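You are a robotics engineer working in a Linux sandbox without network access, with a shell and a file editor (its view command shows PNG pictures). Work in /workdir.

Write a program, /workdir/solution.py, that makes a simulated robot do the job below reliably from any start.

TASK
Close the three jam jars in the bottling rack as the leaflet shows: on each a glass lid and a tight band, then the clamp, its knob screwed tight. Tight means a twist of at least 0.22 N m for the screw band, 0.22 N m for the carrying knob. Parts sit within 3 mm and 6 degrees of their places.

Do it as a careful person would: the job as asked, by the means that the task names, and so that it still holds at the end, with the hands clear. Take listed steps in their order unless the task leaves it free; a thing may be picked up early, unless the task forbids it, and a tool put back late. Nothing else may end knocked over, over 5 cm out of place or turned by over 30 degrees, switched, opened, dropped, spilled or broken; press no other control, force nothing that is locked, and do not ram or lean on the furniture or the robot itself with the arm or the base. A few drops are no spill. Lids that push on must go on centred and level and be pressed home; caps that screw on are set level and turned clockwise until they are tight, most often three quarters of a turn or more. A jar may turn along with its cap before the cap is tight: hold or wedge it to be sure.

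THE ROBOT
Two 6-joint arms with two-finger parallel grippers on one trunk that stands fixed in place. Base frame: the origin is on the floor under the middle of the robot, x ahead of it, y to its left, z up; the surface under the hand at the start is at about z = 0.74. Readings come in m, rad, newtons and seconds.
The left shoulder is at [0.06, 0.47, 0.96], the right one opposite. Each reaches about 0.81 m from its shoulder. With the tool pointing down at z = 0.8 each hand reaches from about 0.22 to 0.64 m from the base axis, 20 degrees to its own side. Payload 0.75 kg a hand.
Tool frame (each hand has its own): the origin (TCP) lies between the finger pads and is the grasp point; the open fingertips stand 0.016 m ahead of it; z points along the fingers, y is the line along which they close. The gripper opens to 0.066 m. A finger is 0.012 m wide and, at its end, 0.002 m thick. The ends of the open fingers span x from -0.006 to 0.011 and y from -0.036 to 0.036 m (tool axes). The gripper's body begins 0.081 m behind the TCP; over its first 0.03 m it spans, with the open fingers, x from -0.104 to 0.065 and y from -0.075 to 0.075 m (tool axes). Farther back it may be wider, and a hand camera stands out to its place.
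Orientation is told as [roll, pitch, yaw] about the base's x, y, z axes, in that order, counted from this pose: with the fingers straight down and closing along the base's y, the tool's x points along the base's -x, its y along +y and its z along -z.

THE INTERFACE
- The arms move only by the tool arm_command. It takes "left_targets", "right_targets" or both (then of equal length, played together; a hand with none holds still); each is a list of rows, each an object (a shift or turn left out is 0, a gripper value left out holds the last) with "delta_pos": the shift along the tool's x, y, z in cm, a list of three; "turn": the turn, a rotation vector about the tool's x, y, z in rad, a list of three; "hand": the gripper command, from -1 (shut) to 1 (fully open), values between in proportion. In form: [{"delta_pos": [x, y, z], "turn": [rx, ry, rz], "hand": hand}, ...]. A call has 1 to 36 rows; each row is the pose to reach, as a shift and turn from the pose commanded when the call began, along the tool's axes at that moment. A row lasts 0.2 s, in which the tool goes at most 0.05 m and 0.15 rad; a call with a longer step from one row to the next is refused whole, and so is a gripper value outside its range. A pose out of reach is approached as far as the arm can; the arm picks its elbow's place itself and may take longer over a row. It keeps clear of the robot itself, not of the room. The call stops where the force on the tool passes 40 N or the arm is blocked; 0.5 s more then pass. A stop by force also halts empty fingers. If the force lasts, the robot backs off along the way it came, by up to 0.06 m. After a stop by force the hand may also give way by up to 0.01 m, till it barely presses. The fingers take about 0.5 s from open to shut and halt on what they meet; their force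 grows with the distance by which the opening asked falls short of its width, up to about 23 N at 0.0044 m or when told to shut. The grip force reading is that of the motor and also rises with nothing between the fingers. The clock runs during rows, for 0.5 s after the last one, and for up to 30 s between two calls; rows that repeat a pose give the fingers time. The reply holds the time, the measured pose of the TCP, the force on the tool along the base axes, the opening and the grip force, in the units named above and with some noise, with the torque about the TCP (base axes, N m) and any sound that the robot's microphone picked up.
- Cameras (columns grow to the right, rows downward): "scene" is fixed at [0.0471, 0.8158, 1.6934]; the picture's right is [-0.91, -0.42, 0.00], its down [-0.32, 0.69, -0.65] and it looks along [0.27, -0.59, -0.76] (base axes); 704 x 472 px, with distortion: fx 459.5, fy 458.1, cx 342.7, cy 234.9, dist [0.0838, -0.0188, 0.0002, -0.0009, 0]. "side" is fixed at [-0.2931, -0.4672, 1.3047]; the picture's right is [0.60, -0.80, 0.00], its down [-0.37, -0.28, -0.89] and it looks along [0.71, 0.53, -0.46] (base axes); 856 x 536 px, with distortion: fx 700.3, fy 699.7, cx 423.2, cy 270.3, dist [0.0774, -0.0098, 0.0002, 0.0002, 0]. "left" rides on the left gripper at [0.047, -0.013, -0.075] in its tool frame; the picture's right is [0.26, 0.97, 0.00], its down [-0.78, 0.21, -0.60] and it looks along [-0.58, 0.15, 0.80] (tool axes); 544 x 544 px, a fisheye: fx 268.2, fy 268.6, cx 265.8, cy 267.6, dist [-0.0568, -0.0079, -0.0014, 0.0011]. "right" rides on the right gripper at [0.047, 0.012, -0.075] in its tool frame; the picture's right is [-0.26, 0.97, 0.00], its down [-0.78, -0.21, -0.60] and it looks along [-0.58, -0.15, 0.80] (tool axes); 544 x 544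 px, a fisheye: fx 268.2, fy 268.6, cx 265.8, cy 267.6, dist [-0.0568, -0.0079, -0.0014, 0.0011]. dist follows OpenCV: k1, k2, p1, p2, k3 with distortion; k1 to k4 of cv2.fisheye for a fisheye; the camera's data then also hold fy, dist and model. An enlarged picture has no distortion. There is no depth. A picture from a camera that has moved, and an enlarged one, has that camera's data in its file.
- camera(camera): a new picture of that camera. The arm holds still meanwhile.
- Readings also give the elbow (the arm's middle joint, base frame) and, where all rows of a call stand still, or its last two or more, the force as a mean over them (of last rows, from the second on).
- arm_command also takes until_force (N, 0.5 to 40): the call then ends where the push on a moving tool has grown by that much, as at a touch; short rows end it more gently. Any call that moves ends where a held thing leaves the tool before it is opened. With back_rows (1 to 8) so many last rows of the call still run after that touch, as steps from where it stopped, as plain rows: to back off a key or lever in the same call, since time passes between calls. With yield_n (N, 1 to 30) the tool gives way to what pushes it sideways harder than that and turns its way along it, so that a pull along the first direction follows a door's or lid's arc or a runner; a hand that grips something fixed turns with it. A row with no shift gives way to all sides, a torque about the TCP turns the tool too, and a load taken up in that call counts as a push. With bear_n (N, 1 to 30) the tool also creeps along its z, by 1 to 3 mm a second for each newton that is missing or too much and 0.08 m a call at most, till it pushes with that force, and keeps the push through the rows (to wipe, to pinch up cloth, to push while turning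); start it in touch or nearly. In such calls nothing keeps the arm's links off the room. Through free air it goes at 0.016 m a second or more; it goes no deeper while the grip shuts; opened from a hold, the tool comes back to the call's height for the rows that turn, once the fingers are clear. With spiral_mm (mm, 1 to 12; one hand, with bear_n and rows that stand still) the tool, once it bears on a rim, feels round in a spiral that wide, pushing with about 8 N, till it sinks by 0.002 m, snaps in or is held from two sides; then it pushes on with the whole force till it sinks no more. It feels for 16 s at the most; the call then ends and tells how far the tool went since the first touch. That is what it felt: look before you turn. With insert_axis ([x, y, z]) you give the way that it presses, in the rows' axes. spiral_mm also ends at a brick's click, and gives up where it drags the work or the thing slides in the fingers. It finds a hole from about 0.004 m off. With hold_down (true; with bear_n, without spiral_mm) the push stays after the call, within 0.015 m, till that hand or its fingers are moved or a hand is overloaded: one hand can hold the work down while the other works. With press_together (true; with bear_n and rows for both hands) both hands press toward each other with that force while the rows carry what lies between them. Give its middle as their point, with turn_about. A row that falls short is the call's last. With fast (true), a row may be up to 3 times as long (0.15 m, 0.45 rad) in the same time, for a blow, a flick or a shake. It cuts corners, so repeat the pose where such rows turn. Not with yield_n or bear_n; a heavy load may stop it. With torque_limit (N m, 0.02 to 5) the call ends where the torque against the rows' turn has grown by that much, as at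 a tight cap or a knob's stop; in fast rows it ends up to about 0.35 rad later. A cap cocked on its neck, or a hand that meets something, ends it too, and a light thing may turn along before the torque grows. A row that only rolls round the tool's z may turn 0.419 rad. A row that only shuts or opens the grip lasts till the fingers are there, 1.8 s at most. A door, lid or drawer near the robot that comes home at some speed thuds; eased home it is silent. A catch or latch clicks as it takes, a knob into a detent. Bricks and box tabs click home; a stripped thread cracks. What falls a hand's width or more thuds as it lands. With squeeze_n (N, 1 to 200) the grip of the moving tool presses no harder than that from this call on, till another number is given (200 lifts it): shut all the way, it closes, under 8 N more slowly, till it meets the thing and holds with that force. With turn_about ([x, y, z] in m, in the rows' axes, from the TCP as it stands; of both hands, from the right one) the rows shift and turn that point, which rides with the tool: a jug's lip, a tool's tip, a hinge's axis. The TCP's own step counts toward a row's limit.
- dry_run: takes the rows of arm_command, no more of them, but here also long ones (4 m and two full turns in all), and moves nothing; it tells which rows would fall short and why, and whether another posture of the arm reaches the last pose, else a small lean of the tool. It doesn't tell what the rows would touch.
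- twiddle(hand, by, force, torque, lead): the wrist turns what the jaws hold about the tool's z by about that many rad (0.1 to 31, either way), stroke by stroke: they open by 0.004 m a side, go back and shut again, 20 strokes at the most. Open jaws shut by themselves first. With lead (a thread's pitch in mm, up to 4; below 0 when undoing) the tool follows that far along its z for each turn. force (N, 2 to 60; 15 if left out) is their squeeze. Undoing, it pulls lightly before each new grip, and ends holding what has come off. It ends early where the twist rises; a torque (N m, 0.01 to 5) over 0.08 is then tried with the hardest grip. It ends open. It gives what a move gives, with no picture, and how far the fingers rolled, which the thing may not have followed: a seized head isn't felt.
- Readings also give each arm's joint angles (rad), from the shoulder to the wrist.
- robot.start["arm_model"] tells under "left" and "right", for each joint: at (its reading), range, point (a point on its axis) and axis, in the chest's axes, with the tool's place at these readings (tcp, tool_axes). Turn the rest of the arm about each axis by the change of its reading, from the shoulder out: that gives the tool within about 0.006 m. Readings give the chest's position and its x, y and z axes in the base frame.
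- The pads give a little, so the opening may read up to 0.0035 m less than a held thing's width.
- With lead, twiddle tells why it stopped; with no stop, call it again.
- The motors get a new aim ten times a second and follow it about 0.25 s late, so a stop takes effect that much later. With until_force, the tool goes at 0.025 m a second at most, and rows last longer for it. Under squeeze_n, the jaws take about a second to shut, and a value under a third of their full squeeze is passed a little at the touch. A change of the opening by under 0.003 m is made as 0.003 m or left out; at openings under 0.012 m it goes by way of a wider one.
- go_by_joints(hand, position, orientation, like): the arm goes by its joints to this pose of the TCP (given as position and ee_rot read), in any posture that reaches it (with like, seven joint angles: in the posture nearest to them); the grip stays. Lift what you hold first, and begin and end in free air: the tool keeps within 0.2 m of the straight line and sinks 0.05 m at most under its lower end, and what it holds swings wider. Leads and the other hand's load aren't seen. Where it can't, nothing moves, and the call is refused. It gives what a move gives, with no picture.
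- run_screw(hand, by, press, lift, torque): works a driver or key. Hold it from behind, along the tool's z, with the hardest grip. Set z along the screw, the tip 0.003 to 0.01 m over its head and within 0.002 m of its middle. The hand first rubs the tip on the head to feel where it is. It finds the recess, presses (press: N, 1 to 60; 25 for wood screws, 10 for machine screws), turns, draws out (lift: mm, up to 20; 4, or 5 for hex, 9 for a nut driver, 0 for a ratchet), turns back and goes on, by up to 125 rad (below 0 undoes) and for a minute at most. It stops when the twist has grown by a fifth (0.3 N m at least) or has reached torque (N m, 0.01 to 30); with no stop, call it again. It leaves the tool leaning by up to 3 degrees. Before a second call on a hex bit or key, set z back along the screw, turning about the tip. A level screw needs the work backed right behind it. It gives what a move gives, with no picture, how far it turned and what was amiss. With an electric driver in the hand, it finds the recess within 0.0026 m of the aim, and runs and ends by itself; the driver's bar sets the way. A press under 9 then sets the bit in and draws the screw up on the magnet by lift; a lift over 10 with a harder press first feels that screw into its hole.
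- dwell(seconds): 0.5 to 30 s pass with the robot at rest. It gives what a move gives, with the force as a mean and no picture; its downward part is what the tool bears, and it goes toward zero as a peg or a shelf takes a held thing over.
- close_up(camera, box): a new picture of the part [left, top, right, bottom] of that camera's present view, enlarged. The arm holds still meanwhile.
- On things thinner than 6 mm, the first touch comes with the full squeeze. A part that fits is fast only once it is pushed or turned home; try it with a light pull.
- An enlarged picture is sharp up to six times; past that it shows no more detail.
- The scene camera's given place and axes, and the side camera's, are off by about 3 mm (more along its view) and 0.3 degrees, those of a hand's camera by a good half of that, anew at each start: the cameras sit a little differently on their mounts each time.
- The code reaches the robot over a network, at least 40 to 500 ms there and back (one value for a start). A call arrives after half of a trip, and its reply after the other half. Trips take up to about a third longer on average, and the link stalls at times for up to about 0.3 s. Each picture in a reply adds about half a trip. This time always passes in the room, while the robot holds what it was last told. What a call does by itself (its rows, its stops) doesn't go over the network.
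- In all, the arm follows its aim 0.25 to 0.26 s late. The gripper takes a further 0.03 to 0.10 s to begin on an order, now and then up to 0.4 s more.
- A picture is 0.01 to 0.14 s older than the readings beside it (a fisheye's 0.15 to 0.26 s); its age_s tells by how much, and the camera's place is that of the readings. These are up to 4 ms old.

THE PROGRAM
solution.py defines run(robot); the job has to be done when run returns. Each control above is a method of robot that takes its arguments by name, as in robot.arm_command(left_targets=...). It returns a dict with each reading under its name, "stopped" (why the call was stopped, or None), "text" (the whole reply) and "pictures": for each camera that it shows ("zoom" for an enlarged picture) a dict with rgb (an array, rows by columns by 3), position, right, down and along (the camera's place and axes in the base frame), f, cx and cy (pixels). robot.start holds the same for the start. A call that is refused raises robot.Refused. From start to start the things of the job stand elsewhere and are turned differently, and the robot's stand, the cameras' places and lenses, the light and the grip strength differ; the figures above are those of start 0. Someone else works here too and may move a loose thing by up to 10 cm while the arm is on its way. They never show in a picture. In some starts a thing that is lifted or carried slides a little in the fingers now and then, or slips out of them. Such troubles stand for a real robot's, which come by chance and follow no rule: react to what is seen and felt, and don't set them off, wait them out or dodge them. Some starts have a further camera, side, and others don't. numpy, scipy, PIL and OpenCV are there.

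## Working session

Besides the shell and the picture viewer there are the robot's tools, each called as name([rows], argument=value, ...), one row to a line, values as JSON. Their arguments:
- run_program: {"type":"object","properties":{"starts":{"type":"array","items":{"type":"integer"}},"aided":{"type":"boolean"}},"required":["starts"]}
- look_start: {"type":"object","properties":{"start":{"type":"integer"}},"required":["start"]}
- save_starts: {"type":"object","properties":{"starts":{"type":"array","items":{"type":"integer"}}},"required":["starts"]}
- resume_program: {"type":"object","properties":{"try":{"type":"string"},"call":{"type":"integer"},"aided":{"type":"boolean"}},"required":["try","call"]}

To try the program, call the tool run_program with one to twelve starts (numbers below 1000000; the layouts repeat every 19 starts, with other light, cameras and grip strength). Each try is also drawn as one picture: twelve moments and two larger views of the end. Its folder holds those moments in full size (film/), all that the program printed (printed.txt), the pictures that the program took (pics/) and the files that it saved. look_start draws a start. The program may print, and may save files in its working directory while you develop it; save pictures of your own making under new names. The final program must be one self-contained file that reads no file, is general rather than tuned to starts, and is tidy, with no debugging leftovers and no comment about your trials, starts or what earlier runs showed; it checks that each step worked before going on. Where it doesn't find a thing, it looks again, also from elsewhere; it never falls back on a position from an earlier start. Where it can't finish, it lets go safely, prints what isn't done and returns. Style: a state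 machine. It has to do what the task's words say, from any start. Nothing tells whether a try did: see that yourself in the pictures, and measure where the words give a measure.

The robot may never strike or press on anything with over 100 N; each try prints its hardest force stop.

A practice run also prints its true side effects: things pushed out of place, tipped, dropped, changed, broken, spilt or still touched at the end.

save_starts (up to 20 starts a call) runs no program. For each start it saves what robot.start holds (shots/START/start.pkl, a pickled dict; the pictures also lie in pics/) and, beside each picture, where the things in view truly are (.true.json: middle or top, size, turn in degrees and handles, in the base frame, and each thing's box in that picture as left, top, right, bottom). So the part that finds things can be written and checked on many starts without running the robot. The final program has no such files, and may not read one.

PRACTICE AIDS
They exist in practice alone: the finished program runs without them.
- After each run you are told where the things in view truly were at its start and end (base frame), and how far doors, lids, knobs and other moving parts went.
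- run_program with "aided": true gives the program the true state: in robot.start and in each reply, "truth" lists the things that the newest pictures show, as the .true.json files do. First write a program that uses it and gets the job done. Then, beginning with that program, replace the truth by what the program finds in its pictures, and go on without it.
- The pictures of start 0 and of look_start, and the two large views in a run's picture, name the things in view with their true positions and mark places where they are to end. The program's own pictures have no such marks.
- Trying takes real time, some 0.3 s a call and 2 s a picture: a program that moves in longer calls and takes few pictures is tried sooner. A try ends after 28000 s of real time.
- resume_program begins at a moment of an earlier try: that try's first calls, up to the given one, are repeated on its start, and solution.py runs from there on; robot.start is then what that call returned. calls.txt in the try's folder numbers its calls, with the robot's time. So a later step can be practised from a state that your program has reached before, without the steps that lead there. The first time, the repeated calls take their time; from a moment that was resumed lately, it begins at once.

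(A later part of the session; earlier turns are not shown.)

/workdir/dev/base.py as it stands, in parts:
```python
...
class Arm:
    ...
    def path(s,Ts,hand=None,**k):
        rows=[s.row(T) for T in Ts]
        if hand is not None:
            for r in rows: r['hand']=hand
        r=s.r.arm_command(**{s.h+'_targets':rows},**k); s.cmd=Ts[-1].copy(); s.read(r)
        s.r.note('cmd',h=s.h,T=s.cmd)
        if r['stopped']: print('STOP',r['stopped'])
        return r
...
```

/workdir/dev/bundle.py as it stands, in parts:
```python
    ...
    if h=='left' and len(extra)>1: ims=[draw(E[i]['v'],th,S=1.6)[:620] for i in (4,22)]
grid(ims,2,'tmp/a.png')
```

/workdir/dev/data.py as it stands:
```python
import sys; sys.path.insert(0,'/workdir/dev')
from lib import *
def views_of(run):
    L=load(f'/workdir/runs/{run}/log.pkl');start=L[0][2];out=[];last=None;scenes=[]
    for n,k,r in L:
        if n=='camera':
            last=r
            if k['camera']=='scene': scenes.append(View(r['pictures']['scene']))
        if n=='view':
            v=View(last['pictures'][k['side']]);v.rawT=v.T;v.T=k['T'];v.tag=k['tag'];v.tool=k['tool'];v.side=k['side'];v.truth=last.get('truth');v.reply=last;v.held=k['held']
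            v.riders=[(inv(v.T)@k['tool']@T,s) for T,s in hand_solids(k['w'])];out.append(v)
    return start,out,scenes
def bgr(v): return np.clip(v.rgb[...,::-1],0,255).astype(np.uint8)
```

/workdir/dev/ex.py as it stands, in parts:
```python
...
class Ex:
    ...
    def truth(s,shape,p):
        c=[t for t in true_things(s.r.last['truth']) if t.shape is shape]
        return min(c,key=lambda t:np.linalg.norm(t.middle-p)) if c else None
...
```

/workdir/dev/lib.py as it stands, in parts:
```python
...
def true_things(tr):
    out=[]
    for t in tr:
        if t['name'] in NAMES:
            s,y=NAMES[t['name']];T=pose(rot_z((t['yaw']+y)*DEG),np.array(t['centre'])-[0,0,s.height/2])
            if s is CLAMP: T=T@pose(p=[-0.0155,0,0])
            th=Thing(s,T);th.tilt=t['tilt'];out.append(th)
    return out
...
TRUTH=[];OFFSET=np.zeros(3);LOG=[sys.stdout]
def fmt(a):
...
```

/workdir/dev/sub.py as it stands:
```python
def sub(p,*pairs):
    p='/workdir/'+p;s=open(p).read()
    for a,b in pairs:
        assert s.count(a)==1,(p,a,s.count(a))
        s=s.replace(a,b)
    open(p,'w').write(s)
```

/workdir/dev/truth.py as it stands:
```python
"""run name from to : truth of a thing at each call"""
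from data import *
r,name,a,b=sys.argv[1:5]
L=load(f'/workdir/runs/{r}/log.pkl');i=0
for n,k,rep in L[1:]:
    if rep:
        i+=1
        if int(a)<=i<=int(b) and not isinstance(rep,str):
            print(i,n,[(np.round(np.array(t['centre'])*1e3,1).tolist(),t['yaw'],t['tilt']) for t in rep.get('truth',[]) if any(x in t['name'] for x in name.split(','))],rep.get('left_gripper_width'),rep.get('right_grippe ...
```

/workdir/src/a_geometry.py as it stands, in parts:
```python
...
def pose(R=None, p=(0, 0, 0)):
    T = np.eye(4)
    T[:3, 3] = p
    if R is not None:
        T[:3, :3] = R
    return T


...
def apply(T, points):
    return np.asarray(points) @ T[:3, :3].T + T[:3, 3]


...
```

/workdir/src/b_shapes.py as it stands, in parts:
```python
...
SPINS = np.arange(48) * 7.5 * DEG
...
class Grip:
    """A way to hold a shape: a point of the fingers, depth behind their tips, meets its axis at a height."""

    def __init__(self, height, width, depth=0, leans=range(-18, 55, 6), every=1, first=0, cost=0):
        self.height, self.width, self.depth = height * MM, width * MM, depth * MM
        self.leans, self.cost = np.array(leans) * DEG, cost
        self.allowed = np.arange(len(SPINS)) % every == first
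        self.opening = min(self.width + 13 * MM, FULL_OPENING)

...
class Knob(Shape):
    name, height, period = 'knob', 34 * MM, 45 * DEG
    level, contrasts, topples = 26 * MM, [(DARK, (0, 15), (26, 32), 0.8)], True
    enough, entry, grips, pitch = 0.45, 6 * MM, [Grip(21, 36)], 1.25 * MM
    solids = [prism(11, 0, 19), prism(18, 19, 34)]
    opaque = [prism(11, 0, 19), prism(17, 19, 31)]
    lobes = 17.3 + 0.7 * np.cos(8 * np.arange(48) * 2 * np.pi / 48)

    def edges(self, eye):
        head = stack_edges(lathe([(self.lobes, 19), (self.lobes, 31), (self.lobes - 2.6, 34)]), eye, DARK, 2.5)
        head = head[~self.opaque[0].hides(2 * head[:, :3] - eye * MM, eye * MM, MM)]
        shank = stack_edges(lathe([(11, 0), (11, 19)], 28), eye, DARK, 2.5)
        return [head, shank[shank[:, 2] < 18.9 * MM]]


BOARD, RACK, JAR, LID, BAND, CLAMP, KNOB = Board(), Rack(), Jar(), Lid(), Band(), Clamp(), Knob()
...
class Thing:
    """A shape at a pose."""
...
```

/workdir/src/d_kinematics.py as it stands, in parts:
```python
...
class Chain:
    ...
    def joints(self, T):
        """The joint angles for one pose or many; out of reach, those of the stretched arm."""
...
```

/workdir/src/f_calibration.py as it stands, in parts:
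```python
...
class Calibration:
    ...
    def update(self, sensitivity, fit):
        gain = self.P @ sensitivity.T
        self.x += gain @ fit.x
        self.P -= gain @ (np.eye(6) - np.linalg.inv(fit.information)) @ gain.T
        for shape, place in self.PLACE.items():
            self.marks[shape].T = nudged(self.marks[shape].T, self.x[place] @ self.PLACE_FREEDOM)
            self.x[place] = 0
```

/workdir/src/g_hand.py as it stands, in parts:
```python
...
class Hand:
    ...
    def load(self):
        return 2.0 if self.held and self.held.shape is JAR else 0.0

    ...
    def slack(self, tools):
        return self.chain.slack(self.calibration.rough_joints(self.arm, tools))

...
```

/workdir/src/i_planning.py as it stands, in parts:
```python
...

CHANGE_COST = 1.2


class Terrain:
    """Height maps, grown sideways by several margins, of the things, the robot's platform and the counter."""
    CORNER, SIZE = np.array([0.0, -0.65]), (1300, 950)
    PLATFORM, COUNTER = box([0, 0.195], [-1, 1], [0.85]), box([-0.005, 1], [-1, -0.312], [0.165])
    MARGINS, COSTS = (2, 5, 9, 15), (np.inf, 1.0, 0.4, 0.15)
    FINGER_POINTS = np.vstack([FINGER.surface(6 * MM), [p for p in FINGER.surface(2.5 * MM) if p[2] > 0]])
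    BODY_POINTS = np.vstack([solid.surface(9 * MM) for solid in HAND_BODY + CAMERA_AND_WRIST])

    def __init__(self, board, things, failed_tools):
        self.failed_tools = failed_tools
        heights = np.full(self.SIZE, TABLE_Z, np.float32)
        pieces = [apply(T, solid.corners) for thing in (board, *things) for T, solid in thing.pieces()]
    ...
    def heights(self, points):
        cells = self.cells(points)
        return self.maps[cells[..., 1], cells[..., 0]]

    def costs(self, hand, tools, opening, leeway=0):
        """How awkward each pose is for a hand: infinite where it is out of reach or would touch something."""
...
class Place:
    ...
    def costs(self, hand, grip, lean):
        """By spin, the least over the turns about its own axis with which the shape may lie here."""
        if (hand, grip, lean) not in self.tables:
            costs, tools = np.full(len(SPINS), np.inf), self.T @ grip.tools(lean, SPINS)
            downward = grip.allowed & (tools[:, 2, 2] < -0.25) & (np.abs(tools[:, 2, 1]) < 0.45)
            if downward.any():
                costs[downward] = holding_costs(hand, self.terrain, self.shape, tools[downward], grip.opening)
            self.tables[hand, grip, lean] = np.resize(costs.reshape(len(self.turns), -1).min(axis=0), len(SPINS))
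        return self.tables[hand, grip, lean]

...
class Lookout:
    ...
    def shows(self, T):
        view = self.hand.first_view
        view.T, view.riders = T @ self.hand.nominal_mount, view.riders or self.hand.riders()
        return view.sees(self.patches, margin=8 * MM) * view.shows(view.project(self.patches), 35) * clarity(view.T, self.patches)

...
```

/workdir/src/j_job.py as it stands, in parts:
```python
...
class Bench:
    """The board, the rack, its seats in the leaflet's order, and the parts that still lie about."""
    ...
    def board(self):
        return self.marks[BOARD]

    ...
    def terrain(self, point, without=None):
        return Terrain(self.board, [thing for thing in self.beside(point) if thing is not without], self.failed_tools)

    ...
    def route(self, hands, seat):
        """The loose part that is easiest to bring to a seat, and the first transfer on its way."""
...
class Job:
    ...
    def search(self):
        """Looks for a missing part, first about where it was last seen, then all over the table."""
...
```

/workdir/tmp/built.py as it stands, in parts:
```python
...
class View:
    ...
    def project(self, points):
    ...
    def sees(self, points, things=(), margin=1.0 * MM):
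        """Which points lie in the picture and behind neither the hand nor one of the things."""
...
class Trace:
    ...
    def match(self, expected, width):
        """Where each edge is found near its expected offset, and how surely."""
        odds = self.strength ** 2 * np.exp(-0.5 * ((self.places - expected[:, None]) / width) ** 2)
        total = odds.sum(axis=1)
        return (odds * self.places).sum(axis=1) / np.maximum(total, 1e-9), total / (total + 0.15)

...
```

```bash
cd /workdir && cat > tmp/v.py <<'E'
import sys; sys.path.insert(0,'/workdir/dev')
from data import *
rows=[]
for run in sys.argv[1:]:
    start,views,scenes=views_of(run);b=[t for t in true_things(start['truth']) if t.shape is BOARD][0].T[:3,3]
    import re
    line_=[l for l in open(f'runs/{run}/notes.txt') if l.startswith('board')][1];off=np.array(list(map(float,re.search(r'err\(([^)]*)',line_)[1].split())))*MM;print(run,fmt(off));b=b+off
    c=b+[0.012,-0.33,0.16]
    sel=[v for v in views if v.sees(c[None]).all() and v.side=='right' and v.shows(v.project(c),30)]
    pick=[]
    for v in sorted(sel,key=lambda v:np.linalg.norm(v.T[:3,3]-c)):
        if all(np.linalg.norm(v.T[:3,3]-p.T[:3,3])>0.05 for p in pick): pick.append(v)
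    ims=[]
    for v in (pick*3)[:5]:
        o=v.project(c)-50;S=3
        im=cv2.warpAffine(bgr(v),np.array([[S,0,-o[0]*S],[0,S,-o[1]*S]]),(300,300),flags=cv2.INTER_CUBIC)
        for d in ([1,0,0],[0,-1,0],[0,0,-1]):
            for k in range(5): cv2.circle(im,tuple(((v.project(c+np.multiply(d,k*0.01))-o)*S).astype(int)),2,(255,0,255),-1)
        cv2.putText(im,'%d %s'%(v.tag,fmt(v.T[:3,3]-c)),(5,15),0,0.5,(255,255,0));ims.append(im)
    rows.append(np.hstack(ims))
cv2.imwrite('tmp/a.png',np.vstack(rows))
E
python3 tmp/v.py 014_start{306,317,309}
```

```text
014_start306 (-0.4 -2.3 0.0)
014_start317 (-1.7 4.3 0.0)
014_start309 (-3.9 -0.1 0.0)
```

View /workdir/tmp/a.png

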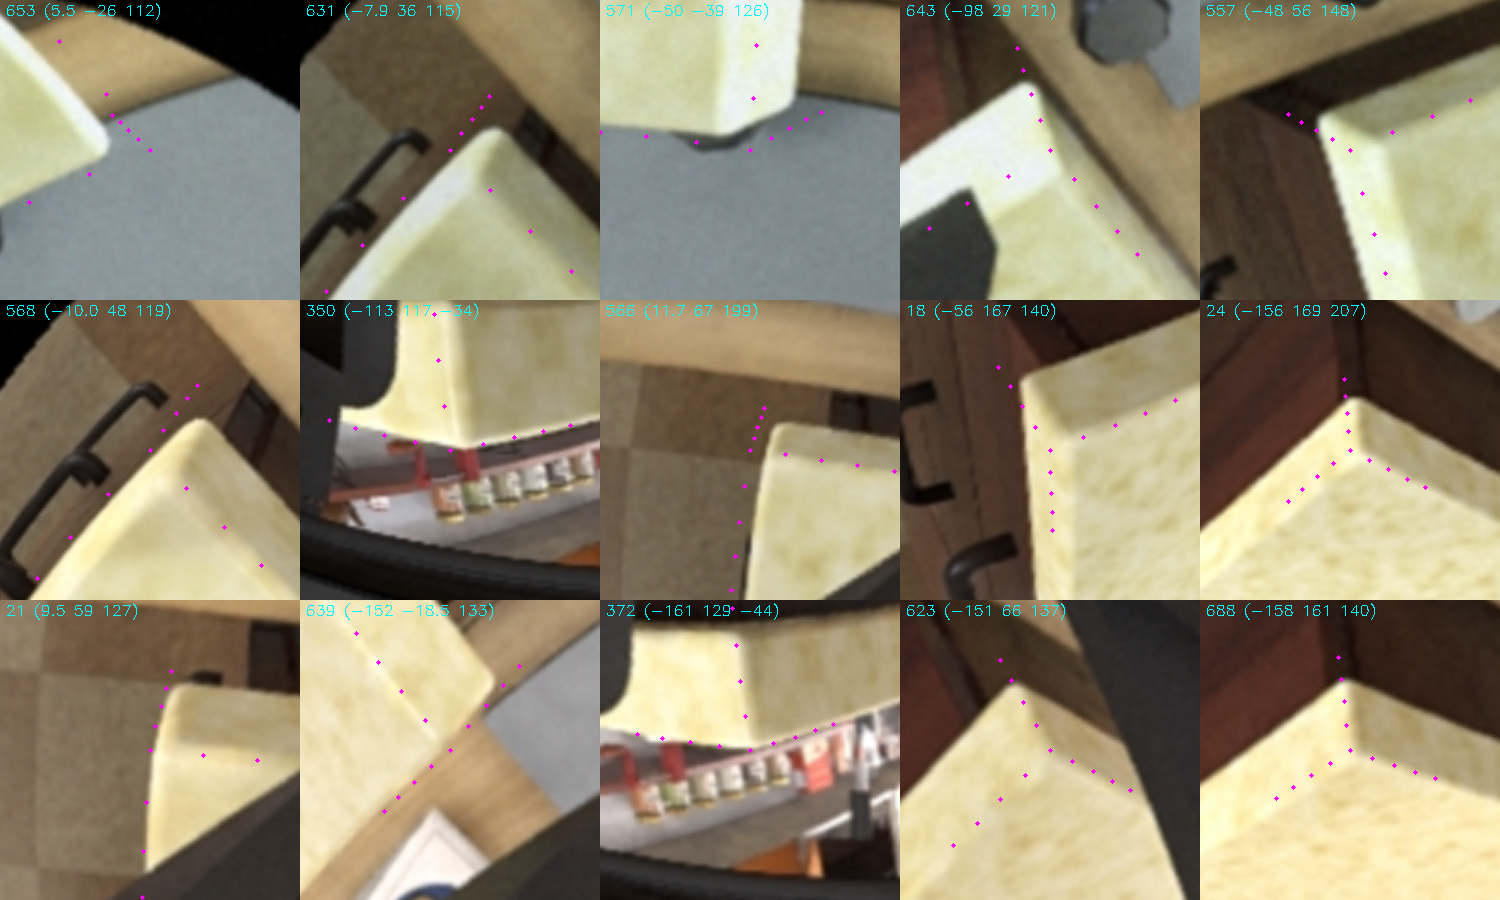

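```bash
cd /workdir && cat dev/plans.py; cat > dev/qstats.py <<'E'
"""measure qualities by state and shape; split by whether the result was right"""
import sys,re,glob,collections,numpy as np
D=collections.defaultdict(list)
for f in sum((glob.glob(f'/workdir/runs/{p}*/notes.txt') for p in sys.argv[1:]),[]):
    st=None
    for l in open(f):
        if re.match('[A-Z]+ t=',l): st=l.split()[0]
        m=re.match(r'  measure n(\d+) q([\d.]+) x([\d.]+) \(.*?\) (\w+)\(.*?\) t(\d+) <err\((.*?)\) t(\d+)',l)
        if m:
            e=np.array(list(map(float,m[6].split())));ok=np.linalg.norm(e)<5 and abs(int(m[5])-int(m[7]))<7
            D[m[4],st,ok].append((float(m[2])-0.004*float(m[3]),np.hypot(*e[:2]),int(m[1])))
for k in sorted(D):
    a=np.array(D[k]);print('%-6s %-9s %-5s n=%3d'%(*k,len(a)),'merit',np.percentile(a[:,0],[0,5,50,100]).round(2),'xy',np.percentile(a[:,1],[50,95,100]).round(1),'edges',int(a[:,2].min()))
E
python3 dev/qstats.py 013 014
```

```text
"""offline: plan every transfer of the logged surveys"""
from data import *
class R:
    n=0;Refused=KeyError
    def note(s,*a,**k): pass
for n in map(int,sys.argv[1:]):
    s,V,S=views_of(f'010_start{n}');th=true_things(s['truth']);TRUTH[:]=th;r=R();r.start=s;j=Job(r)
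    j.calibration.marks={t.shape:t for t in th if t.shape in(BOARD,RACK)}
    sockets = sorted(SOCKETS, key=lambda centre: -j.rack.T[0, :2] @ centre)
    j.seats = [Seat(shape, centre, *heights) for shape, *heights in ((JAR, 10), (LID, 78.3), (BAND, 80, 74.8)) for centre in sockets] + [Seat(CLAMP, (0, 0), 95.5), Seat(KNOB, (0, 0), 119, 111.5)]
    t0=time.time();LOG[0]=open(f'tmp/cand{n}.txt','w')
    for shape in (JAR, BAND, CLAMP, KNOB, LID): j.loose += find_parts(shape, j.missing(shape), V[:12], j.board, j.neighbours())
    print('=====',n,n%19,'%.0f s'%(time.time()-t0),len(j.loose),[fmt(t) for t in j.loose if min(np.linalg.norm(t.middle-x.middle) for x in th)>0.003])
    for seat in j.seats:
        t0=time.time()
        try: st=j.choose()
        except Setback as e: st=e
        o=st
        if st is State.PICK: o='%s cost %.1f %s %s'%(fmt(j.part).split('<')[0],j.transfer.cost,j.transfer.text,'' if j.transfer.target.is_seat else 'VIA '+fmt(j.transfer.target.T[:3,3])+' t%.0f'%(tilt(j.transfer.target.T)/DEG));j.loose.remove(j.part)
        seat.part=Thing(seat.shape,seat.T.copy());seat.tight=True
        if seat.tight_height:
            k=Stroke(j.hands,seat.part.moved(j.rack.T),j.terrain());h=heading(k.hand.chain.shoulder-apply(j.rack.T,seat.T[:3,3]));o=str(o)+'  stroke %s lean %.0f %.0f..%.0f'%(k.hand.side,k.lean/DEG,(k.start-h)/DEG,(k.end-h)/DEG)
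        print(o,'%.0fs'%(time.time()-t0))
t0=time.time();l=Lookout(j.hands[0],j.board);print(len(l.poses),time.time()-t0)
band   APPROACH  True  n= 46 merit [0.52 0.54 0.67 0.75] xy [1.  1.6 2.1] edges 100
band   CARRY     True  n= 46 merit [0.49 0.53 0.68 0.76] xy [0.8 1.4 1.9] edges 95
band   ENGAGE    True  n= 40 merit [0.48 0.53 0.67 0.73] xy [0.7 1.3 1.3] edges 109
band   GRASP     True  n= 46 merit [0.46 0.54 0.67 0.75] xy [0.9 1.6 1.7] edges 95
band   INSPECT   True  n= 40 merit [0.57 0.59 0.69 0.77] xy [0.7 1.4 1.7] edges 102
band   LOWER     True  n=105 merit [0.5  0.52 0.67 0.76] xy [0.7 1.5 2.4] edges 74
band   TWIST     True  n=151 merit [0.55 0.6  0.7  0.75] xy [0.6 1.2 1.5] edges 78
band   VERIFY    True  n= 40 merit [0.48 0.58 0.67 0.76] xy [0.5 0.9 1.3] edges 100
clamp  APPROACH  True  n= 22 merit [0.41 0.41 0.45 0.51] xy [1.  1.9 2.1] edges 132
clamp  CARRY     False n=  2 merit [0.28 0.28 0.28 0.28] xy [1.3 1.3 1.3] edges 91
clamp  CARRY     True  n= 20 merit [0.33 0.34 0.45 0.49] xy [1.  2.3 2.4] edges 86
clamp  GRASP     True  n= 21 merit [0.36 0.36 0.43 0.5 ] xy [1.2 2.3 2.7] edges 85
clamp  INSPECT   True  n= 13 merit [0.36 0.36 0.47 0.51] xy [0.8 1.2 1.3] edges 128
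clamp  LOWER     False n=  5 merit [0.28 0.28 0.29 0.31] xy [1.4 2.6 2.8] edges 80
clamp  LOWER     True  n= 36 merit [0.37 0.39 0.45 0.51] xy [1.  2.3 3.4] edges 65
jar    APPROACH  True  n= 55 merit [0.31 0.33 0.42 0.55] xy [0.9 2.6 4.2] edges 130
jar    CARRY     False n=  4 merit [0.06 0.06 0.08 0.21] xy [13.8 32.1 34. ] edges 183
jar    CARRY     True  n= 52 merit [0.3  0.4  0.49 0.62] xy [0.6 1.8 3.5] edges 96
jar    GRASP     False n=  1 merit [0.56 0.56 0.56 0.56] xy [5.2 5.2 5.2] edges 184
jar    GRASP     True  n= 50 merit [0.33 0.39 0.46 0.59] xy [1.3 2.7 3.5] edges 96
jar    INSPECT   True  n= 40 merit [0.32 0.35 0.44 0.55] xy [0.6 1.4 2.6] edges 122
jar    LOWER     False n=  3 merit [0.08 0.08 0.09 0.13] xy [24.  26.7 27. ] edges 165
jar    LOWER     True  n=125 merit [0.26 0.38 0.47 0.61] xy [0.6 1.7 4.3] edges 54
knob   APPROACH  True  n= 17 merit [0.38 0.39 0.49 0.85] xy [1.2 1.6 1.7] edges 59
knob   CARRY     True  n=  9 merit [0.61 0.62 0.73 0.79] xy [0.9 1.3 1.3] edges 58
knob   ENGAGE    True  n=  9 merit [0.47 0.47 0.67 0.85] xy [0.6 0.8 0.9] edges 58
knob   GRASP     True  n=  9 merit [0.49 0.5  0.72 0.74] xy [1.1 1.9 2. ] edges 59
knob   INSPECT   True  n=  9 merit [0.61 0.61 0.75 0.82] xy [0.8 1.3 1.5] edges 59
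knob   LOWER     True  n= 19 merit [0.52 0.55 0.65 0.77] xy [0.7 1.1 1.3] edges 58
knob   TWIST     True  n= 61 merit [0.42 0.57 0.71 0.82] xy [0.6 1.1 1.3] edges 64
knob   VERIFY    True  n=  9 merit [0.57 0.57 0.64 0.75] xy [0.8 1.1 1.3] edges 64
lid    APPROACH  False n=  1 merit [0.02 0.02 0.02 0.02] xy [78.8 78.8 78.8] edges 138
lid    APPROACH  True  n= 41 merit [0.27 0.43 0.49 0.58] xy [0.9 2.4 3.7] edges 136
lid    CARRY     True  n= 41 merit [0.37 0.4  0.48 0.62] xy [0.6 1.3 2.5] edges 94
lid    GRASP     True  n= 41 merit [0.23 0.42 0.54 0.6 ] xy [1.1 2.5 3.9] edges 107
lid    INSPECT   True  n= 40 merit [0.41 0.42 0.48 0.59] xy [0.6 1.6 1.9] edges 132
lid    LOWER     True  n= 96 merit [0.37 0.41 0.5  0.61] xy [0.8 1.9 3. ] edges 23
```

```bash
cd /workdir
cat > dev/plans.py <<'E'
"""offline: plan every transfer of saved starts, from the truth"""
import os
os.environ['OMP_NUM_THREADS']=os.environ['OPENBLAS_NUM_THREADS']='1'
from data import *
import json,lib
class R:
    n=0;Refused=KeyError
    def note(s,*a,**k): pass
def bench_of(n):
    s=pickle.load(open(f'/workdir/shots/{n}/start.pkl','rb'));tr={}
    for f in glob.glob(f'/workdir/shots/{n}/**/*.true.json',recursive=True):
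        d=json.load(open(f))
        for t in d if isinstance(d,list) else d['things']: tr[t['name'],tuple(t.get('centre',()))]=t
    th=true_things(tr.values());TRUTH[:]=th;r=R();r.start=s;j=Job(r)
    j.calibration.marks.update({t.shape:t for t in th if t.shape in(BOARD,RACK)});j.bench=Bench(j.calibration)
    j.bench.loose=[t for t in th if t.shape not in(BOARD,RACK) and t.tilt<45]
    return j
if __name__=='__main__':
  LOG[0]=open(os.devnull,'w')
  for n in map(int,sys.argv[2:]):
    j=bench_of(n);b=j.bench;out=[];t0=time.time()
    for seat in b.seats:
        if any(t.shape is seat.shape for t in b.loose):
            if sys.argv[1]=='all' or seat.shape.name in sys.argv[1]:
                part,tr=b.route(j.hands,seat)
                out.append('%s%s %s'%(seat.shape.name[0],'' if part.tilt<5 else '/',('%.1f %s%s'%(tr.cost,tr.text[0]+tr.text.split('lean')[1],'' if tr.target.is_seat else ' VIA')) if tr else 'NONE'))
            else: part=next(t for t in b.loose if t.shape is seat.shape)
            b.loose.remove(part)
        seat.part=Thing(seat.shape,seat.T.copy());seat.tight=True
    print(n,'%.0fs'%(time.time()-t0),' | '.join(out),flush=True)
E
cat > tmp/e.py <<'E'
import sys; sys.path.insert(0,'/workdir/dev')
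from sub import sub
sub('src/i_planning.py',
("box([-0.005, 1], [-1, -0.312], [0.165])","box([0.008, 1], [-1, -0.323], [0.165])"),
("""            self.tables[hand, grip, lean] = np.resize(costs.reshape(len(self.turns), -1).min(axis=0), len(SPINS))
""","""            costs = np.resize(costs.reshape(len(self.turns), -1).min(axis=0), len(SPINS))
            self.tables[hand, grip, lean] = costs * (SEAT_WEIGHT if self.is_seat else 1)
"""),
("CHANGE_COST = 1.2\n","CHANGE_COST, SEAT_WEIGHT = 1.2, 2.5\n"))
sub('src/b_shapes.py',("leans=range(-18, 55, 6)","leans=range(-36, 55, 6)"),("0.45, 6 * MM, [Grip(21, 36)]","0.33, 6 * MM, [Grip(21, 36)]"))
E
python3 tmp/e.py; (python3 dev/plans.py all 0 1 2 3 4 5 6 7 8 > tmp/1.txt 2>&1 & python3 dev/plans.py all 9 10 11 12 13 14 15 16 17 18 > tmp/2.txt 2>&1; wait); cat tmp/1.txt tmp/2.txt
```

```text
0 12s j/ 1.4 l-36 | j 0.1 l6 | j 1.2 l36 | l 1.5 l36 | l/ 0.1 l6 | l/ 1.6 l36 | b 1.3 r36 | b 1.3 r-36 | b 0.1 r6 | c 1.3 r30 | k 0.6 r24
1 12s j 1.4 l-36 | j 0.1 l6 | j 1.2 l36 | l 1.6 l36 | l 0.1 l6 | l/ 1.4 l36 | b 1.3 r36 | b 1.2 r-36 | b/ 0.1 r6 | c 0.5 r18 | k 0.6 r24
2 16s j 0.3 l18 | j 0.0 l0 | j/ 1.2 l36 | l 0.3 l12 | l/ 0.0 l0 | l 0.2 l6 | b 0.3 l12 | b 0.9 l30 | b 0.6 r24 | c 0.3 r24 VIA | k NONE
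3 19s j 0.3 l18 | j/ 0.5 l24 | j 0.6 l24 | l 0.3 l12 | l 0.0 l0 | l 0.2 l6 | b 0.4 l18 | b/ 0.0 r0 VIA | b 0.6 r24 | c 0.3 r24 VIA | k 0.1 r12 VIA
4 14s j 1.4 l-36 | j 0.1 l6 | j 1.2 l36 | l 1.5 l36 | l 0.2 l6 | l 1.4 l30 | b 1.3 l36 | b 1.3 r-36 | b 0.1 r6 | c 1.6 r-30 | k 0.6 l24
5 17s j 0.3 l18 | j/ 0.0 l0 | l/ 0.5 l12 | l/ 0.0 l0 | l/ 0.5 l-18 | b 0.3 l18 | b/ 0.0 r0 VIA | b 0.6 r24 | c 0.2 r18 VIA | k 0.0 r0 VIA
6 9s j 0.7 l24 | j 0.0 l0 | l 0.6 l24 | l/ 0.0 l0 | l 0.5 l-18 | b 0.6 l24 | b 1.5 l36 | b 0.3 r12 | c 1.1 r30 | k 0.2 l12
7 21s j 0.3 l18 | j 0.5 l18 | l 0.3 l12 | l 0.0 l0 | l 0.2 l12 | b/ 0.0 r0 VIA | b/ 0.1 r6 VIA | b/ 1.1 r-30 | c 0.3 r24 VIA | k 0.1 l6
8 12s j 1.4 l-36 | j 0.1 l6 | j 1.2 l36 | l 1.5 l36 | l 0.1 l6 | l 1.3 l30 | b 1.3 l36 | b 1.2 r-36 | b 0.1 r6 | c 1.0 r24 | k 0.6 r24
9 16s j 0.3 l18 | j 0.0 l0 | l 0.3 l12 | l/ 0.0 l0 | l 0.1 l6 | b 0.6 l24 | b 0.0 r0 VIA | b 0.6 r24 | c 0.3 r24 VIA | k 0.6 l24
10 29s j 1.1 r-30 | j 0.2 l12 | j 0.1 l12 VIA | l 0.0 l6 VIA | l 0.3 l18 | l 0.8 l36 VIA | b 0.6 r24 | b 0.4 r18 | b 0.0 r0 | c 0.2 r12 | k 0.2 r12
11 31s j 0.7 l24 | j 0.0 l0 | j 0.6 l24 | l 0.6 l24 | l/ 0.3 l-12 | l 0.3 r12 | b 0.0 r0 VIA | b 0.0 r0 VIA | b 0.3 r12 | c 1.3 r36 | k 1.0 r30
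12 11s j 1.4 l-36 | j 0.3 l18 | j 0.6 r24 | l 1.5 l36 | l 0.1 l6 | l/ 1.5 l30 | b 1.3 r36 | b/ 1.2 r-36 | b 0.1 r6 | c 1.4 r-30 | k 0.6 r24
13 19s j 0.3 l12 | j 0.0 l0 | l 0.3 l12 | l 0.0 l0 | l/ 0.6 l12 | b 0.3 l18 | b/ 0.0 r0 VIA | b 0.6 r24 | c 2.6 r54 VIA | k 0.5 l18
14 22s j 0.3 l18 | j 0.0 l0 | j/ 1.1 l30 | l 0.3 l12 | l/ 0.0 l0 | l 0.2 l-6 | b 0.8 l24 | b 0.0 r0 VIA | b 0.6 r24 | c 0.7 r36 VIA | k 0.0 r0 VIA
15 9s j/ 1.4 l-36 | j 0.1 l6 | l 1.5 l36 | l 0.1 l6 | l 1.4 l36 | b 1.3 r36 | b 1.0 l30 | b/ 0.1 r6 | c 1.1 r24 | k 0.6 r24
16 11s j 1.4 l-36 | j 0.1 l6 | j 1.2 l36 | l 1.5 l36 | l/ 0.1 l6 | l/ 1.3 l36 | b 1.3 r36 | b 1.2 r-36 | b 0.5 r6 | c 1.5 r36 | k 0.6 r24
17 18s j 0.3 l18 | j 0.0 l0 | j 0.6 l24 | l 0.3 l12 | l 0.0 l0 | l/ 0.5 l6 | b 1.0 l24 | b 0.0 r0 VIA | b 0.7 r24 | c 0.3 r24 VIA | k 0.0 r0 VIA
18 30s j 0.0 l0 VIA | j 0.2 l12 | j 0.5 l30 VIA | l 1.2 r24 | l 0.3 l12 | l/ 0.9 l30 VIA | b 0.6 r24 | b 0.4 r18 | b/ 0.0 r0 | c 0.2 r12 | k 0.2 r12
```

```bash
cd /workdir && cat > tmp/v.py <<'E'
import sys; sys.path.insert(0,'/workdir/dev')
from plans import *
n=int(sys.argv[1]);j=bench_of(n);b=j.bench;k=[t for t in b.loose if t.shape.name==sys.argv[2]][0];print(fmt(k))
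c=b.board.T[:3,3]+[0.015,-0.33,0.16]
def dist(p):
    d=np.stack([c[0]-p[:,0],p[:,1]-c[1],np.maximum(p[:,2]-c[2],c[2]-0.03-p[:,2])],1);d1=np.linalg.norm(d.clip(0),axis=1)+d.max(1).clip(None,0)
    d=np.stack([c[0]+0.03-p[:,0],p[:,1]-c[1]+0.025,p[:,2]-c[2]],1);d2=np.linalg.norm(d.clip(0),axis=1)+d.max(1).clip(None,0)
    return np.minimum(d1,d2).min()
h=j.hands[0];g=k.shape.grips[0]
print('     ',' '.join('%3d'%(s/DEG) for s in SPINS[::2]))
for lean in range(-42,61,6):
    tools=pose(p=k.T[:3,3])@g.tools(lean*DEG,SPINS[::2]);sl=h.slack(tools)
    print('%4d '%lean,' '.join('%3d'%(dist(apply(T,Terrain.BODY_POINTS))/MM) if s>0 else '  .' for T,s in zip(tools,sl)))
E
python3 tmp/v.py 2 knob; python3 tmp/v.py 13 clamp; grep -l "leant on" runs/*/notes.txt
```

```text
knob(608 -208 769) t0 <err(0.0 0.0 0.0) t0>
        0  14  29  45  59  75  90 105 119 135 150 165 180 195 210 225 239 255 270 285 300 315 330 345
 -42   -3   .   . -44 -56 -62 -55   .   .   .   .   .   .   .   .   .   .   .   .   .   .   8   2  -1
 -36   -9 -17   . -45 -55 -53 -52   .   .   .   .   .   .   .   .   .   .   .   .   .   .   0  -2  -4
 -30  -12 -26   . -43 -52 -44 -52   .   .   .   .   .   .   .   .   .   .   .   .   .   .  -7  -8 -11
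 -24  -15   .   . -42 -45 -36 -52   .   .   .   .   .   .   .   .   .   .   .   .   .   . -13 -12 -14
 -18  -25   .   . -45 -39 -32 -52   .   .   .   .   .   .   .   .   .   .   .   .   .   . -12 -13 -14
 -12  -30   .   . -39 -32 -32 -52   .   .   .   .   .   .   .   .   .   .   .   .   .   . -13 -14 -17
  -6  -30   .   . -33 -24 -31 -41   .   .   .   .   .   .   .   .   .   .   .   .   .   .   . -14 -24
   0    .   .   .   .   .   .   .   .   .   .   .   .   .   .   .   .   .   .   .   .   .   .   .   .
   6    .   .   .   .   .   .   .   .   .   . -19 -27 -30 -32 -36 -30 -21 -30 -27   .   .   .   .   .
  12    .   .   .   .   .   .   .   .   . -14 -14 -18 -30 -32 -35 -36 -28 -32 -36   .   .   .   .   .
  18    .   .   .   .   .   .   .   .   . -13 -14 -14 -30 -32 -36 -41 -36 -33 -43   .   .   .   .   .
  24    .   .   .   .   .   .   .   .   .  -9 -13 -14 -21 -32 -36 -44 -42 -33 -50   .   .   .   .   .
  30    .   .   .   .   .   .   .   .   .  -4  -6 -14 -14 -31 -37 -42 -49 -41 -53   .   .   .   .   .
  36    .   .   .   .   .   .   .   .   .   1  -1  -8 -13 -22 -36 -43 -56 -49 -53   .   .   .   .   .
  42    .   .   .   .   .   .   .   .   .   7   4   0  -6   .   . -44 -57 -57 -54   .   .   .   .   .
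  48    .   .   .   .   .   .   .   .   .  15   9   3  -2   .   . -45 -57 -64 -62   .   .   .   .   .
  54    .   .   .   .   .   .   .   .   .  22  15   5  -2   .   . -45 -57 -74 -66   .   .   .   .   .
  60    .   .   .   .   .   .   .   .   .   .  20   9  -2   .   .   . -57 -75 -72   .   .   .   .   .
clamp(651 -158 760) t0 <err(0.0 0.0 0.0) t0 y0.0>
        0  14  29  45  59  75  90 105 119 135 150 165 180 195 210 225 239 255 270 285 300 315 330 345
 -42    0  -1   . -31 -32 -55   .   .   .   .   .   .   .   .   .   .   .   .   .   .   .   .   .  13
 -36   -5  -6   . -25 -27   .   .   .   .   .   .   .   .   .   .   .   .   .   .   .   .   .   .   9
 -30   -5 -11   . -18 -27   .   .   .   .   .   .   .   .   .   .   .   .   .   .   .   .   .   .   .
 -24   -5   .   . -14   .   .   .   .   .   .   .   .   .   .   .   .   .   .   .   .   .   .   .   .
 -18    .   .   .   .   .   .   .   .   .   .   .   .   .   .   .   .   .   .   .   .   .   .   .   .
 -12    .   .   .   .   .   .   .   .   .   .   .   .   .   .   .   .   .   .   .   .   .   .   .   .
  -6    .   .   .   .   .   .   .   .   .   .   .   .   .   .   .   .   .   .   .   .   .   .   .   .
   0    .   .   .   .   .   .   .   .   .   .   .   .   .   .   .   .   .   .   .   .   .   .   .   .
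   6    .   .   .   .   .   .   .   .   .   .   .   .   .   .   .   .   .   .   .   .   .   .   .   .
  12    .   .   .   .   .   .   .   .   .   .   .   .   .   .   .   .   .   .   .   .   .   .   .   .
  18    .   .   .   .   .   .   .   .   .   .   .   .   .   .   .   .   .   .   .   .   .   .   .   .
  24    .   .   .   .   .   .   .   .   .   .   .   .   . -11 -11 -13   .   .   .   .   .   .   .   .
  30    .   .   .   .   .   .   .   .   .   .   .   .  -5 -12 -13 -14 -14   .   .   .   .   .   .   .
  36    .   .   .   .   .   .   .   .   .   .   .   7  -5 -10 -15 -21 -22   .   .   .   .   .   .   .
  42    .   .   .   .   .   .   .   .   .   .   .  11  -4  -4 -20 -28 -32 -37   .   .   .   .   .   .
  48    .   .   .   .   .   .   .   .   .   .   .  15   2  -1   . -33 -34 -49   .   .   .   .   .   .
  54    .   .   .   .   .   .   .   .   .   .   .  21  10  -2   . -38 -40 -61   .   .   .   .   .   .
  60    .   .   .   .   .   .   .   .   .   .   .  30  19   .   . -41 -45 -64   .   .   .   .   .   .
runs/012_start226/notes.txt
```

```bash
cd /workdir && cat >> tmp/v.py <<'E'
t=b.terrain(k.middle)
for lean in (42,48,54,60):
    tools=pose(p=k.T[:3,3])@g.tools(lean*DEG,SPINS[16:24]);print(lean,h.slack(tools),t.costs(h,tools,g.opening),t.costs(h,tools,g.opening,1))
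b.loose=[k];t=b.terrain(k.middle)
for lean in (42,48,54,60):
    tools=pose(p=k.T[:3,3])@g.tools(lean*DEG,SPINS[16:24]);print(lean,t.costs(h,tools,g.opening),t.costs(h,tools,g.opening,1));
print(h.chain.joints(tools),h.chain.limits)
E
python3 tmp/v.py 2 knob | tail -22; grep -B6 -A2 -m3 "leant on" runs/012_start226/notes.txt | cut -c1-200
```

```text
  60    .   .   .   .   .   .   .   .   .   .  20   9  -2   .   .   . -57 -75 -72   .   .   .   .   .
42 [-0.445 -0.067  0.171  0.339  0.449  0.465  0.48   0.353] [inf inf inf inf inf inf inf inf] [inf inf inf inf inf inf inf inf]
48 [-0.496 -0.146  0.123  0.305  0.394  0.394  0.394  0.355] [inf inf inf inf inf inf inf inf] [inf inf inf inf inf inf inf inf]
54 [-0.551 -0.25   0.058  0.253  0.342  0.329  0.31   0.283] [inf inf inf inf inf inf inf inf] [inf inf inf inf inf inf inf inf]
60 [-0.609 -0.388 -0.024  0.184  0.297  0.272  0.24   0.2  ] [inf inf inf inf inf inf inf inf] [inf inf inf inf inf inf inf inf]
42 [inf inf inf inf inf inf inf inf] [inf inf inf inf inf inf inf inf]
48 [inf inf inf inf inf inf inf inf] [inf inf inf inf inf inf inf inf]
54 [inf inf inf inf inf inf inf inf] [inf inf inf inf inf inf inf inf]
60 [inf inf inf inf inf inf inf inf] [inf inf inf inf inf inf inf inf]
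[[ 0.747  1.496  0.196 -1.019  1.701  1.789]
 [ 0.754  1.386  0.429 -1.04   1.533  1.831]
 [ 0.755  1.204  0.807 -1.099  1.332  1.945]
 [ 0.751  1.099  1.03  -1.183  1.175  2.006]
 [ 0.74   1.02   1.203 -1.289  1.034  2.062]
 [ 0.723  0.956  1.346 -1.42   0.905  2.125]
 [ 0.698  0.903  1.465 -1.58   0.788  2.203]
 [ 0.665  0.861  1.564 -1.775  0.684  2.304]] [[-3.054  3.054]
 [-1.815  1.222]
 [ 0.035  3.107]
 [-3.054  3.054]
 [-1.833  2.199]
 [-3.054  3.054]]
  cand knob (476 -114 778) 0.60 0.74 knob(476 -118 769) t0 <err(4.7 1.0 -0.2) t0>
CHOOSE t=128 #46
 route clamp(609 -99 760) t0 <err(2.5 -0.6 -0.4) t0 y-0.1> 1.11 right h8 lean42 (499 101 848)
PICK t=128 #46
 look #50 (2.0 -1.1 0.0 -2.4 -7.7 3.7)  rack n26 q0.33 x0 board n33 q0.59 x4
  measure n171 q0.34 x0.7 (-1.6 0.2 -0.8 4.2 -9.5 -12.2) clamp(607 -99 759) t1 <err(0.9 -0.4 -1.2) t0 y-0.8>
 ## 53 arm_command the right wrist leant on something, up to 9 N
 ## 54 arm_command the right wrist leant on something, up to 10 N
 ## 55 arm_command the right wrist leant on something, up to 13 N
 ## 56 arm_command the right wrist leant on something, up to 14 N
 ## 57 arm_command the right wrist leant on something, up to 14 N
```

```bash
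cd /workdir && cat >> tmp/v.py <<'E'
T=(pose(p=k.T[:3,3])@g.tools(54*DEG,SPINS[18:19]))[0]
finger=t.FINGER_POINTS+[0,g.opening/2,0];pts=np.vstack([finger,finger*[1,-1,1],t.BODY_POINTS]);pl=apply(T,pts);bad=t.heights(pl)[:,0]>pl[:,2]-0.005
print('bad',bad.sum(),pts[bad].min(0),pts[bad].max(0),pl[bad].min(0),pl[bad].max(0))
L=load('/workdir/runs/012_start226/log.pkl');i=0;c=np.array([0.55,-0.23,0.9])+[0.003,0.001,0]
for n,kk,rep in L[1:]:
    if rep:
        i+=1
        if 51<=i<=60 and 'right_position' in rep:
            R=pose(rpy(rep['right_ee_rot']),rep['right_position']);T=R@D;P=apply(T,Terrain.BODY_POINTS);d=[dist(p[None]) for p in P];print(i,'leant' in rep['text'],min(d),Terrain.BODY_POINTS[np.argmin(d)],P[np.argmin(d)])
        if 'right_position' in rep: R=pose(rpy(rep['right_ee_rot']),rep['right_position'])
    if n=='view' and kk['side']=='right': D=inv(R)@kk['tool']
E
python3 tmp/v.py 2 knob | tail -11
```

```text
bad 216 [-0.032 -0.056 -0.057] [ 0.012 -0.025  0.016] [ 0.541 -0.231  0.77 ] [ 0.595 -0.22   0.845]
51 False -0.010085992337040772 [ 0.033 -0.035 -0.164] [ 0.563 -0.24   0.887]
52 False -0.008512052624536803 [ 0.033 -0.035 -0.173] [ 0.562 -0.243  0.89 ]
53 True -0.0077703579863130645 [ 0.033 -0.035 -0.164] [ 0.564 -0.237  0.882]
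54 True -0.008002934810490664 [ 0.033 -0.035 -0.164] [ 0.564 -0.237  0.882]
55 True -0.007703504903836644 [ 0.033 -0.035 -0.164] [ 0.563 -0.237  0.882]
56 True -0.007575117123413216 [ 0.033 -0.035 -0.164] [ 0.563 -0.237  0.882]
57 True -0.007419963663499202 [ 0.033 -0.035 -0.164] [ 0.563 -0.236  0.882]
58 True -0.0064435361967157545 [ 0.033 -0.035 -0.164] [ 0.562 -0.235  0.882]
59 True -0.006552551569136367 [ 0.033 -0.035 -0.173] [ 0.56  -0.241  0.888]
60 True -0.00696325386989205 [ 0.033 -0.035 -0.173] [ 0.56  -0.241  0.887]
```

```bash
cd /workdir && cat > tmp/v.py <<'E'
import sys,re,glob,collections,numpy as np
D=collections.defaultdict(list)
for f in sum((glob.glob(f'/workdir/runs/{p}*/notes.txt') for p in sys.argv[1:]),[]):
    st=None
    for l in open(f):
        if re.match('[A-Z]+ t=',l): st=l.split()[0]
        m=re.match(r' look #(\d+).*rack n(\d+) q([\d.]+) x(\d+) board n(\d+) q([\d.]+) x(\d+)',l)
        if m and int(m[2])>100:
            D[st].append([float(x) for x in m.groups()[1:]])
            if float(m[3])<0.3 or int(m[4])>22: print(f[14:26],st,l.strip())
for k,a in D.items():
    a=np.array(a);print(k,len(a),np.percentile(a[:,1],[0,1,5,50]),np.percentile(a[:,2],[50,95,99,100]))
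E
python3 tmp/v.py 013 014 | cut -c1-150
```

```text
013_start303 TWIST look #128 (-0.5 0.1 0.2 -1.6 -0.7 -1.7)  rack n390 q0.29 x2 board n90 q0.59 x2
013_start303 TWIST look #141 (-0.0 0.0 -0.0 -0.4 0.4 -0.6)  rack n374 q0.27 x0 board n89 q0.59 x1
013_start303 TWIST look #161 (0.0 -0.0 -0.0 0.1 -0.1 0.7)  rack n369 q0.27 x0 board n88 q0.60 x0
013_start303 VERIFY look #168 (0.1 -0.0 -0.0 -0.1 -0.3 0.9)  rack n441 q0.27 x1 board n98 q0.60 x1
014_start306 LOWER look #250 (0.1 -0.1 0.1 0.2 0.1 0.3)  rack n397 q0.27 x8 board n38 q0.02 x6
014_start319 LOWER look #263 (-0.1 0.0 -1.5 -1.1 0.6 0.2)  rack n515 q0.44 x24 board n30 q0.57 x2
014_start319 INSPECT look #303 (-0.0 -0.4 -0.5 -0.9 1.1 -1.3)  rack n317 q0.28 x4 board n74 q0.60 x1
014_start319 ENGAGE look #307 (0.4 -0.7 1.8 -0.4 -1.9 0.5)  rack n250 q0.28 x2 board n67 q0.62 x1
014_start319 TWIST look #327 (0.0 -0.0 -0.2 0.6 0.2 -0.3)  rack n300 q0.29 x0 board n58 q0.67 x0
014_start319 TWIST look #341 (0.0 -0.0 0.4 -0.4 -0.3 -0.3)  rack n302 q0.29 x3 board n57 q0.67 x1
014_start319 TWIST look #356 (-0.0 -0.0 -0.0 0.3 -0.2 -0.1)  rack n303 q0.28 x0 board n56 q0.65 x0
014_start319 TWIST look #372 (-0.0 -0.0 -0.2 -0.5 -0.1 -0.3)  rack n306 q0.28 x1 board n56 q0.64 x0
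014_start319 TWIST look #399 (-0.0 -0.0 0.0 0.3 0.1 -0.2)  rack n301 q0.28 x1 board n57 q0.65 x0
014_start319 TWIST look #412 (0.0 -0.1 0.3 -0.7 -0.4 -0.2)  rack n312 q0.28 x3 board n55 q0.65 x1
014_start319 TWIST look #427 (-0.0 0.1 -0.1 0.4 0.4 0.2)  rack n300 q0.29 x1 board n55 q0.66 x0
014_start319 TWIST look #447 (0.0 0.0 -0.3 -0.1 0.7 0.2)  rack n300 q0.28 x1 board n56 q0.63 x0
014_start319 VERIFY look #462 (-0.1 0.1 -0.2 -0.6 -0.6 0.7)  rack n240 q0.26 x1 board n66 q0.67 x0
014_start317 LOWER look #61 (-0.4 0.0 -0.5 -3.2 3.0 1.1)  rack n224 q0.23 x4 board n39 q0.33 x20
014_start309 TWIST look #339 (-0.0 0.0 0.0 -0.4 0.1 0.1)  rack n398 q0.29 x1 board n24 q0.47 x0
014_start322 INSPECT look #263 (-0.4 -0.0 -1.9 1.9 3.4 -1.0)  rack n581 q0.37 x27 board n71 q0.55 x4
014_start322 LOWER look #282 (0.1 0.0 0.5 -1.4 -1.5 0.3)  rack n266 q0.22 x8 board n46 q0.46 x7
014_start322 TWIST look #425 (-0.0 0.1 -0.3 0.6 0.6 -0.6)  rack n397 q0.29 x1 board n37 q0.55 x0
014_start322 TWIST look #491 (-0.1 -0.0 -0.2 -0.6 0.4 -0.3)  rack n411 q0.29 x1 board n35 q0.55 x1
014_start314 INSPECT look #245 (0.0 -0.1 -0.3 -0.7 0.3 -1.0)  rack n414 q0.28 x1 board n66 q0.62 x1
014_start314 TWIST look #254 (0.0 -0.0 -0.2 0.5 0.2 -0.4)  rack n420 q0.27 x1 board n35 q0.53 x0
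014_start314 TWIST look #276 (-0.0 0.0 -0.1 0.6 1.0 -0.4)  rack n411 q0.28 x1 board n37 q0.55 x0
014_start314 TWIST look #290 (0.1 -0.0 0.2 -0.4 -0.4 -0.2)  rack n411 q0.28 x1 board n36 q0.54 x0
014_start314 TWIST look #304 (0.1 -0.0 0.3 0.5 -0.1 -0.4)  rack n413 q0.28 x3 board n35 q0.48 x1
014_start314 TWIST look #318 (0.0 -0.0 -0.1 0.5 -0.1 -0.7)  rack n416 q0.26 x1 board n34 q0.50 x1
014_start314 TWIST look #338 (-0.1 -0.0 -0.1 -0.8 1.1 0.2)  rack n422 q0.27 x2 board n33 q0.54 x1
014_start314 VERIFY look #345 (-0.2 -0.1 -0.5 -0.6 1.4 0.5)  rack n438 q0.28 x2 board n49 q0.58 x2
014_start310 INSPECT look #277 (-0.0 -0.1 -0.1 0.2 0.1 0.2)  rack n427 q0.28 x1 board n63 q0.67 x0
014_start310 ENGAGE look #279 (0.0 0.0 0.1 0.4 0.3 -0.2)  rack n446 q0.28 x1 board n57 q0.53 x0
014_start310 TWIST look #284 (-0.1 0.1 -0.3 -0.5 -1.1 -0.6)  rack n407 q0.26 x2 board n21 q0.52 x0
014_start310 TWIST look #297 (0.0 -0.0 0.0 -1.2 0.2 -0.5)  rack n402 q0.28 x2 board n22 q0.52 x0
014_start310 TWIST look #310 (-0.0 0.0 0.1 0.2 0.2 -0.0)  rack n389 q0.29 x1 board n19 q0.53 x0
014_start310 TWIST look #323 (-0.0 -0.0 0.2 -0.1 0.7 0.1)  rack n391 q0.27 x1 board n17 q0.54 x0
014_start310 TWIST look #336 (-0.0 0.0 -0.1 -0.1 0.4 0.0)  rack n385 q0.28 x0 board n18 q0.50 x0
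014_start310 TWIST look #350 (-0.0 0.0 0.0 0.1 0.4 0.1)  rack n382 q0.28 x0 board n17 q0.50 x0
014_start310 TWIST look #370 (-0.0 -0.0 -0.0 0.1 -0.2 0.0)  rack n388 q0.26 x1 board n18 q0.54 x0
014_start310 VERIFY look #378 (-0.1 0.0 -0.6 0.8 -0.0 -0.0)  rack n410 q0.27 x6 board n70 q0.59 x2
014_start310 TWIST look #423 (-0.2 0.1 -0.2 -0.9 -3.1 0.8)  rack n590 q0.29 x1 board n62 q0.53 x1
014_start310 VERIFY look #472 (-0.0 0.1 0.2 -0.8 1.1 0.4)  rack n633 q0.29 x5 board n81 q0.59 x1
014_start304 INSPECT look #259 (-0.3 -0.3 -0.8 -1.7 1.2 -0.5)  rack n344 q0.27 x6 board n81 q0.63 x1
014_start304 ENGAGE look #263 (0.1 0.3 0.9 -1.1 0.3 -0.0)  rack n341 q0.29 x5 board n65 q0.64 x0
014_start304 TWIST look #336 (-0.0 0.0 0.3 -0.0 0.6 0.0)  rack n292 q0.28 x4 board n63 q0.68 x0
014_start304 TWIST look #352 (0.0 -0.0 -0.5 0.1 -0.4 -0.5)  rack n287 q0.28 x3 board n63 q0.67 x1
014_start304 VERIFY look #377 (-0.1 -0.1 -0.4 -1.1 -1.4 1.5)  rack n268 q0.29 x1 board n73 q0.67 x0
SURVEY 239 [0.37   0.3838 0.41   0.49  ] [1.   3.   6.86 9.  ]
CARRY 152 [0.34   0.35   0.3755 0.46  ] [ 2.    7.45 12.   20.  ]
LOWER 367 [0.22   0.3266 0.373  0.46  ] [ 1.    6.7  17.34 24.  ]
INSPECT 142 [0.27 0.28 0.32 0.4 ] [ 1.    9.95 17.77 27.  ]
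ENGAGE 49 [0.28  0.28  0.298 0.38 ] [ 2.    9.2  12.08 14.  ]
TWIST 212 [0.26   0.2611 0.28   0.38  ] [ 1.    5.    7.78 11.  ]
VERIFY 49 [0.26   0.2648 0.274  0.38  ] [1.   6.   7.52 8.  ]
APPROACH 45 [0.32   0.3244 0.35   0.44  ] [2.   6.   6.56 7.  ]
GRASP 33 [0.33  0.33  0.342 0.43 ] [ 1.   14.8  17.36 18.  ]
SEARCH 88 [0.39   0.39   0.4035 0.52  ] [1.   2.65 4.26 6.  ]
```

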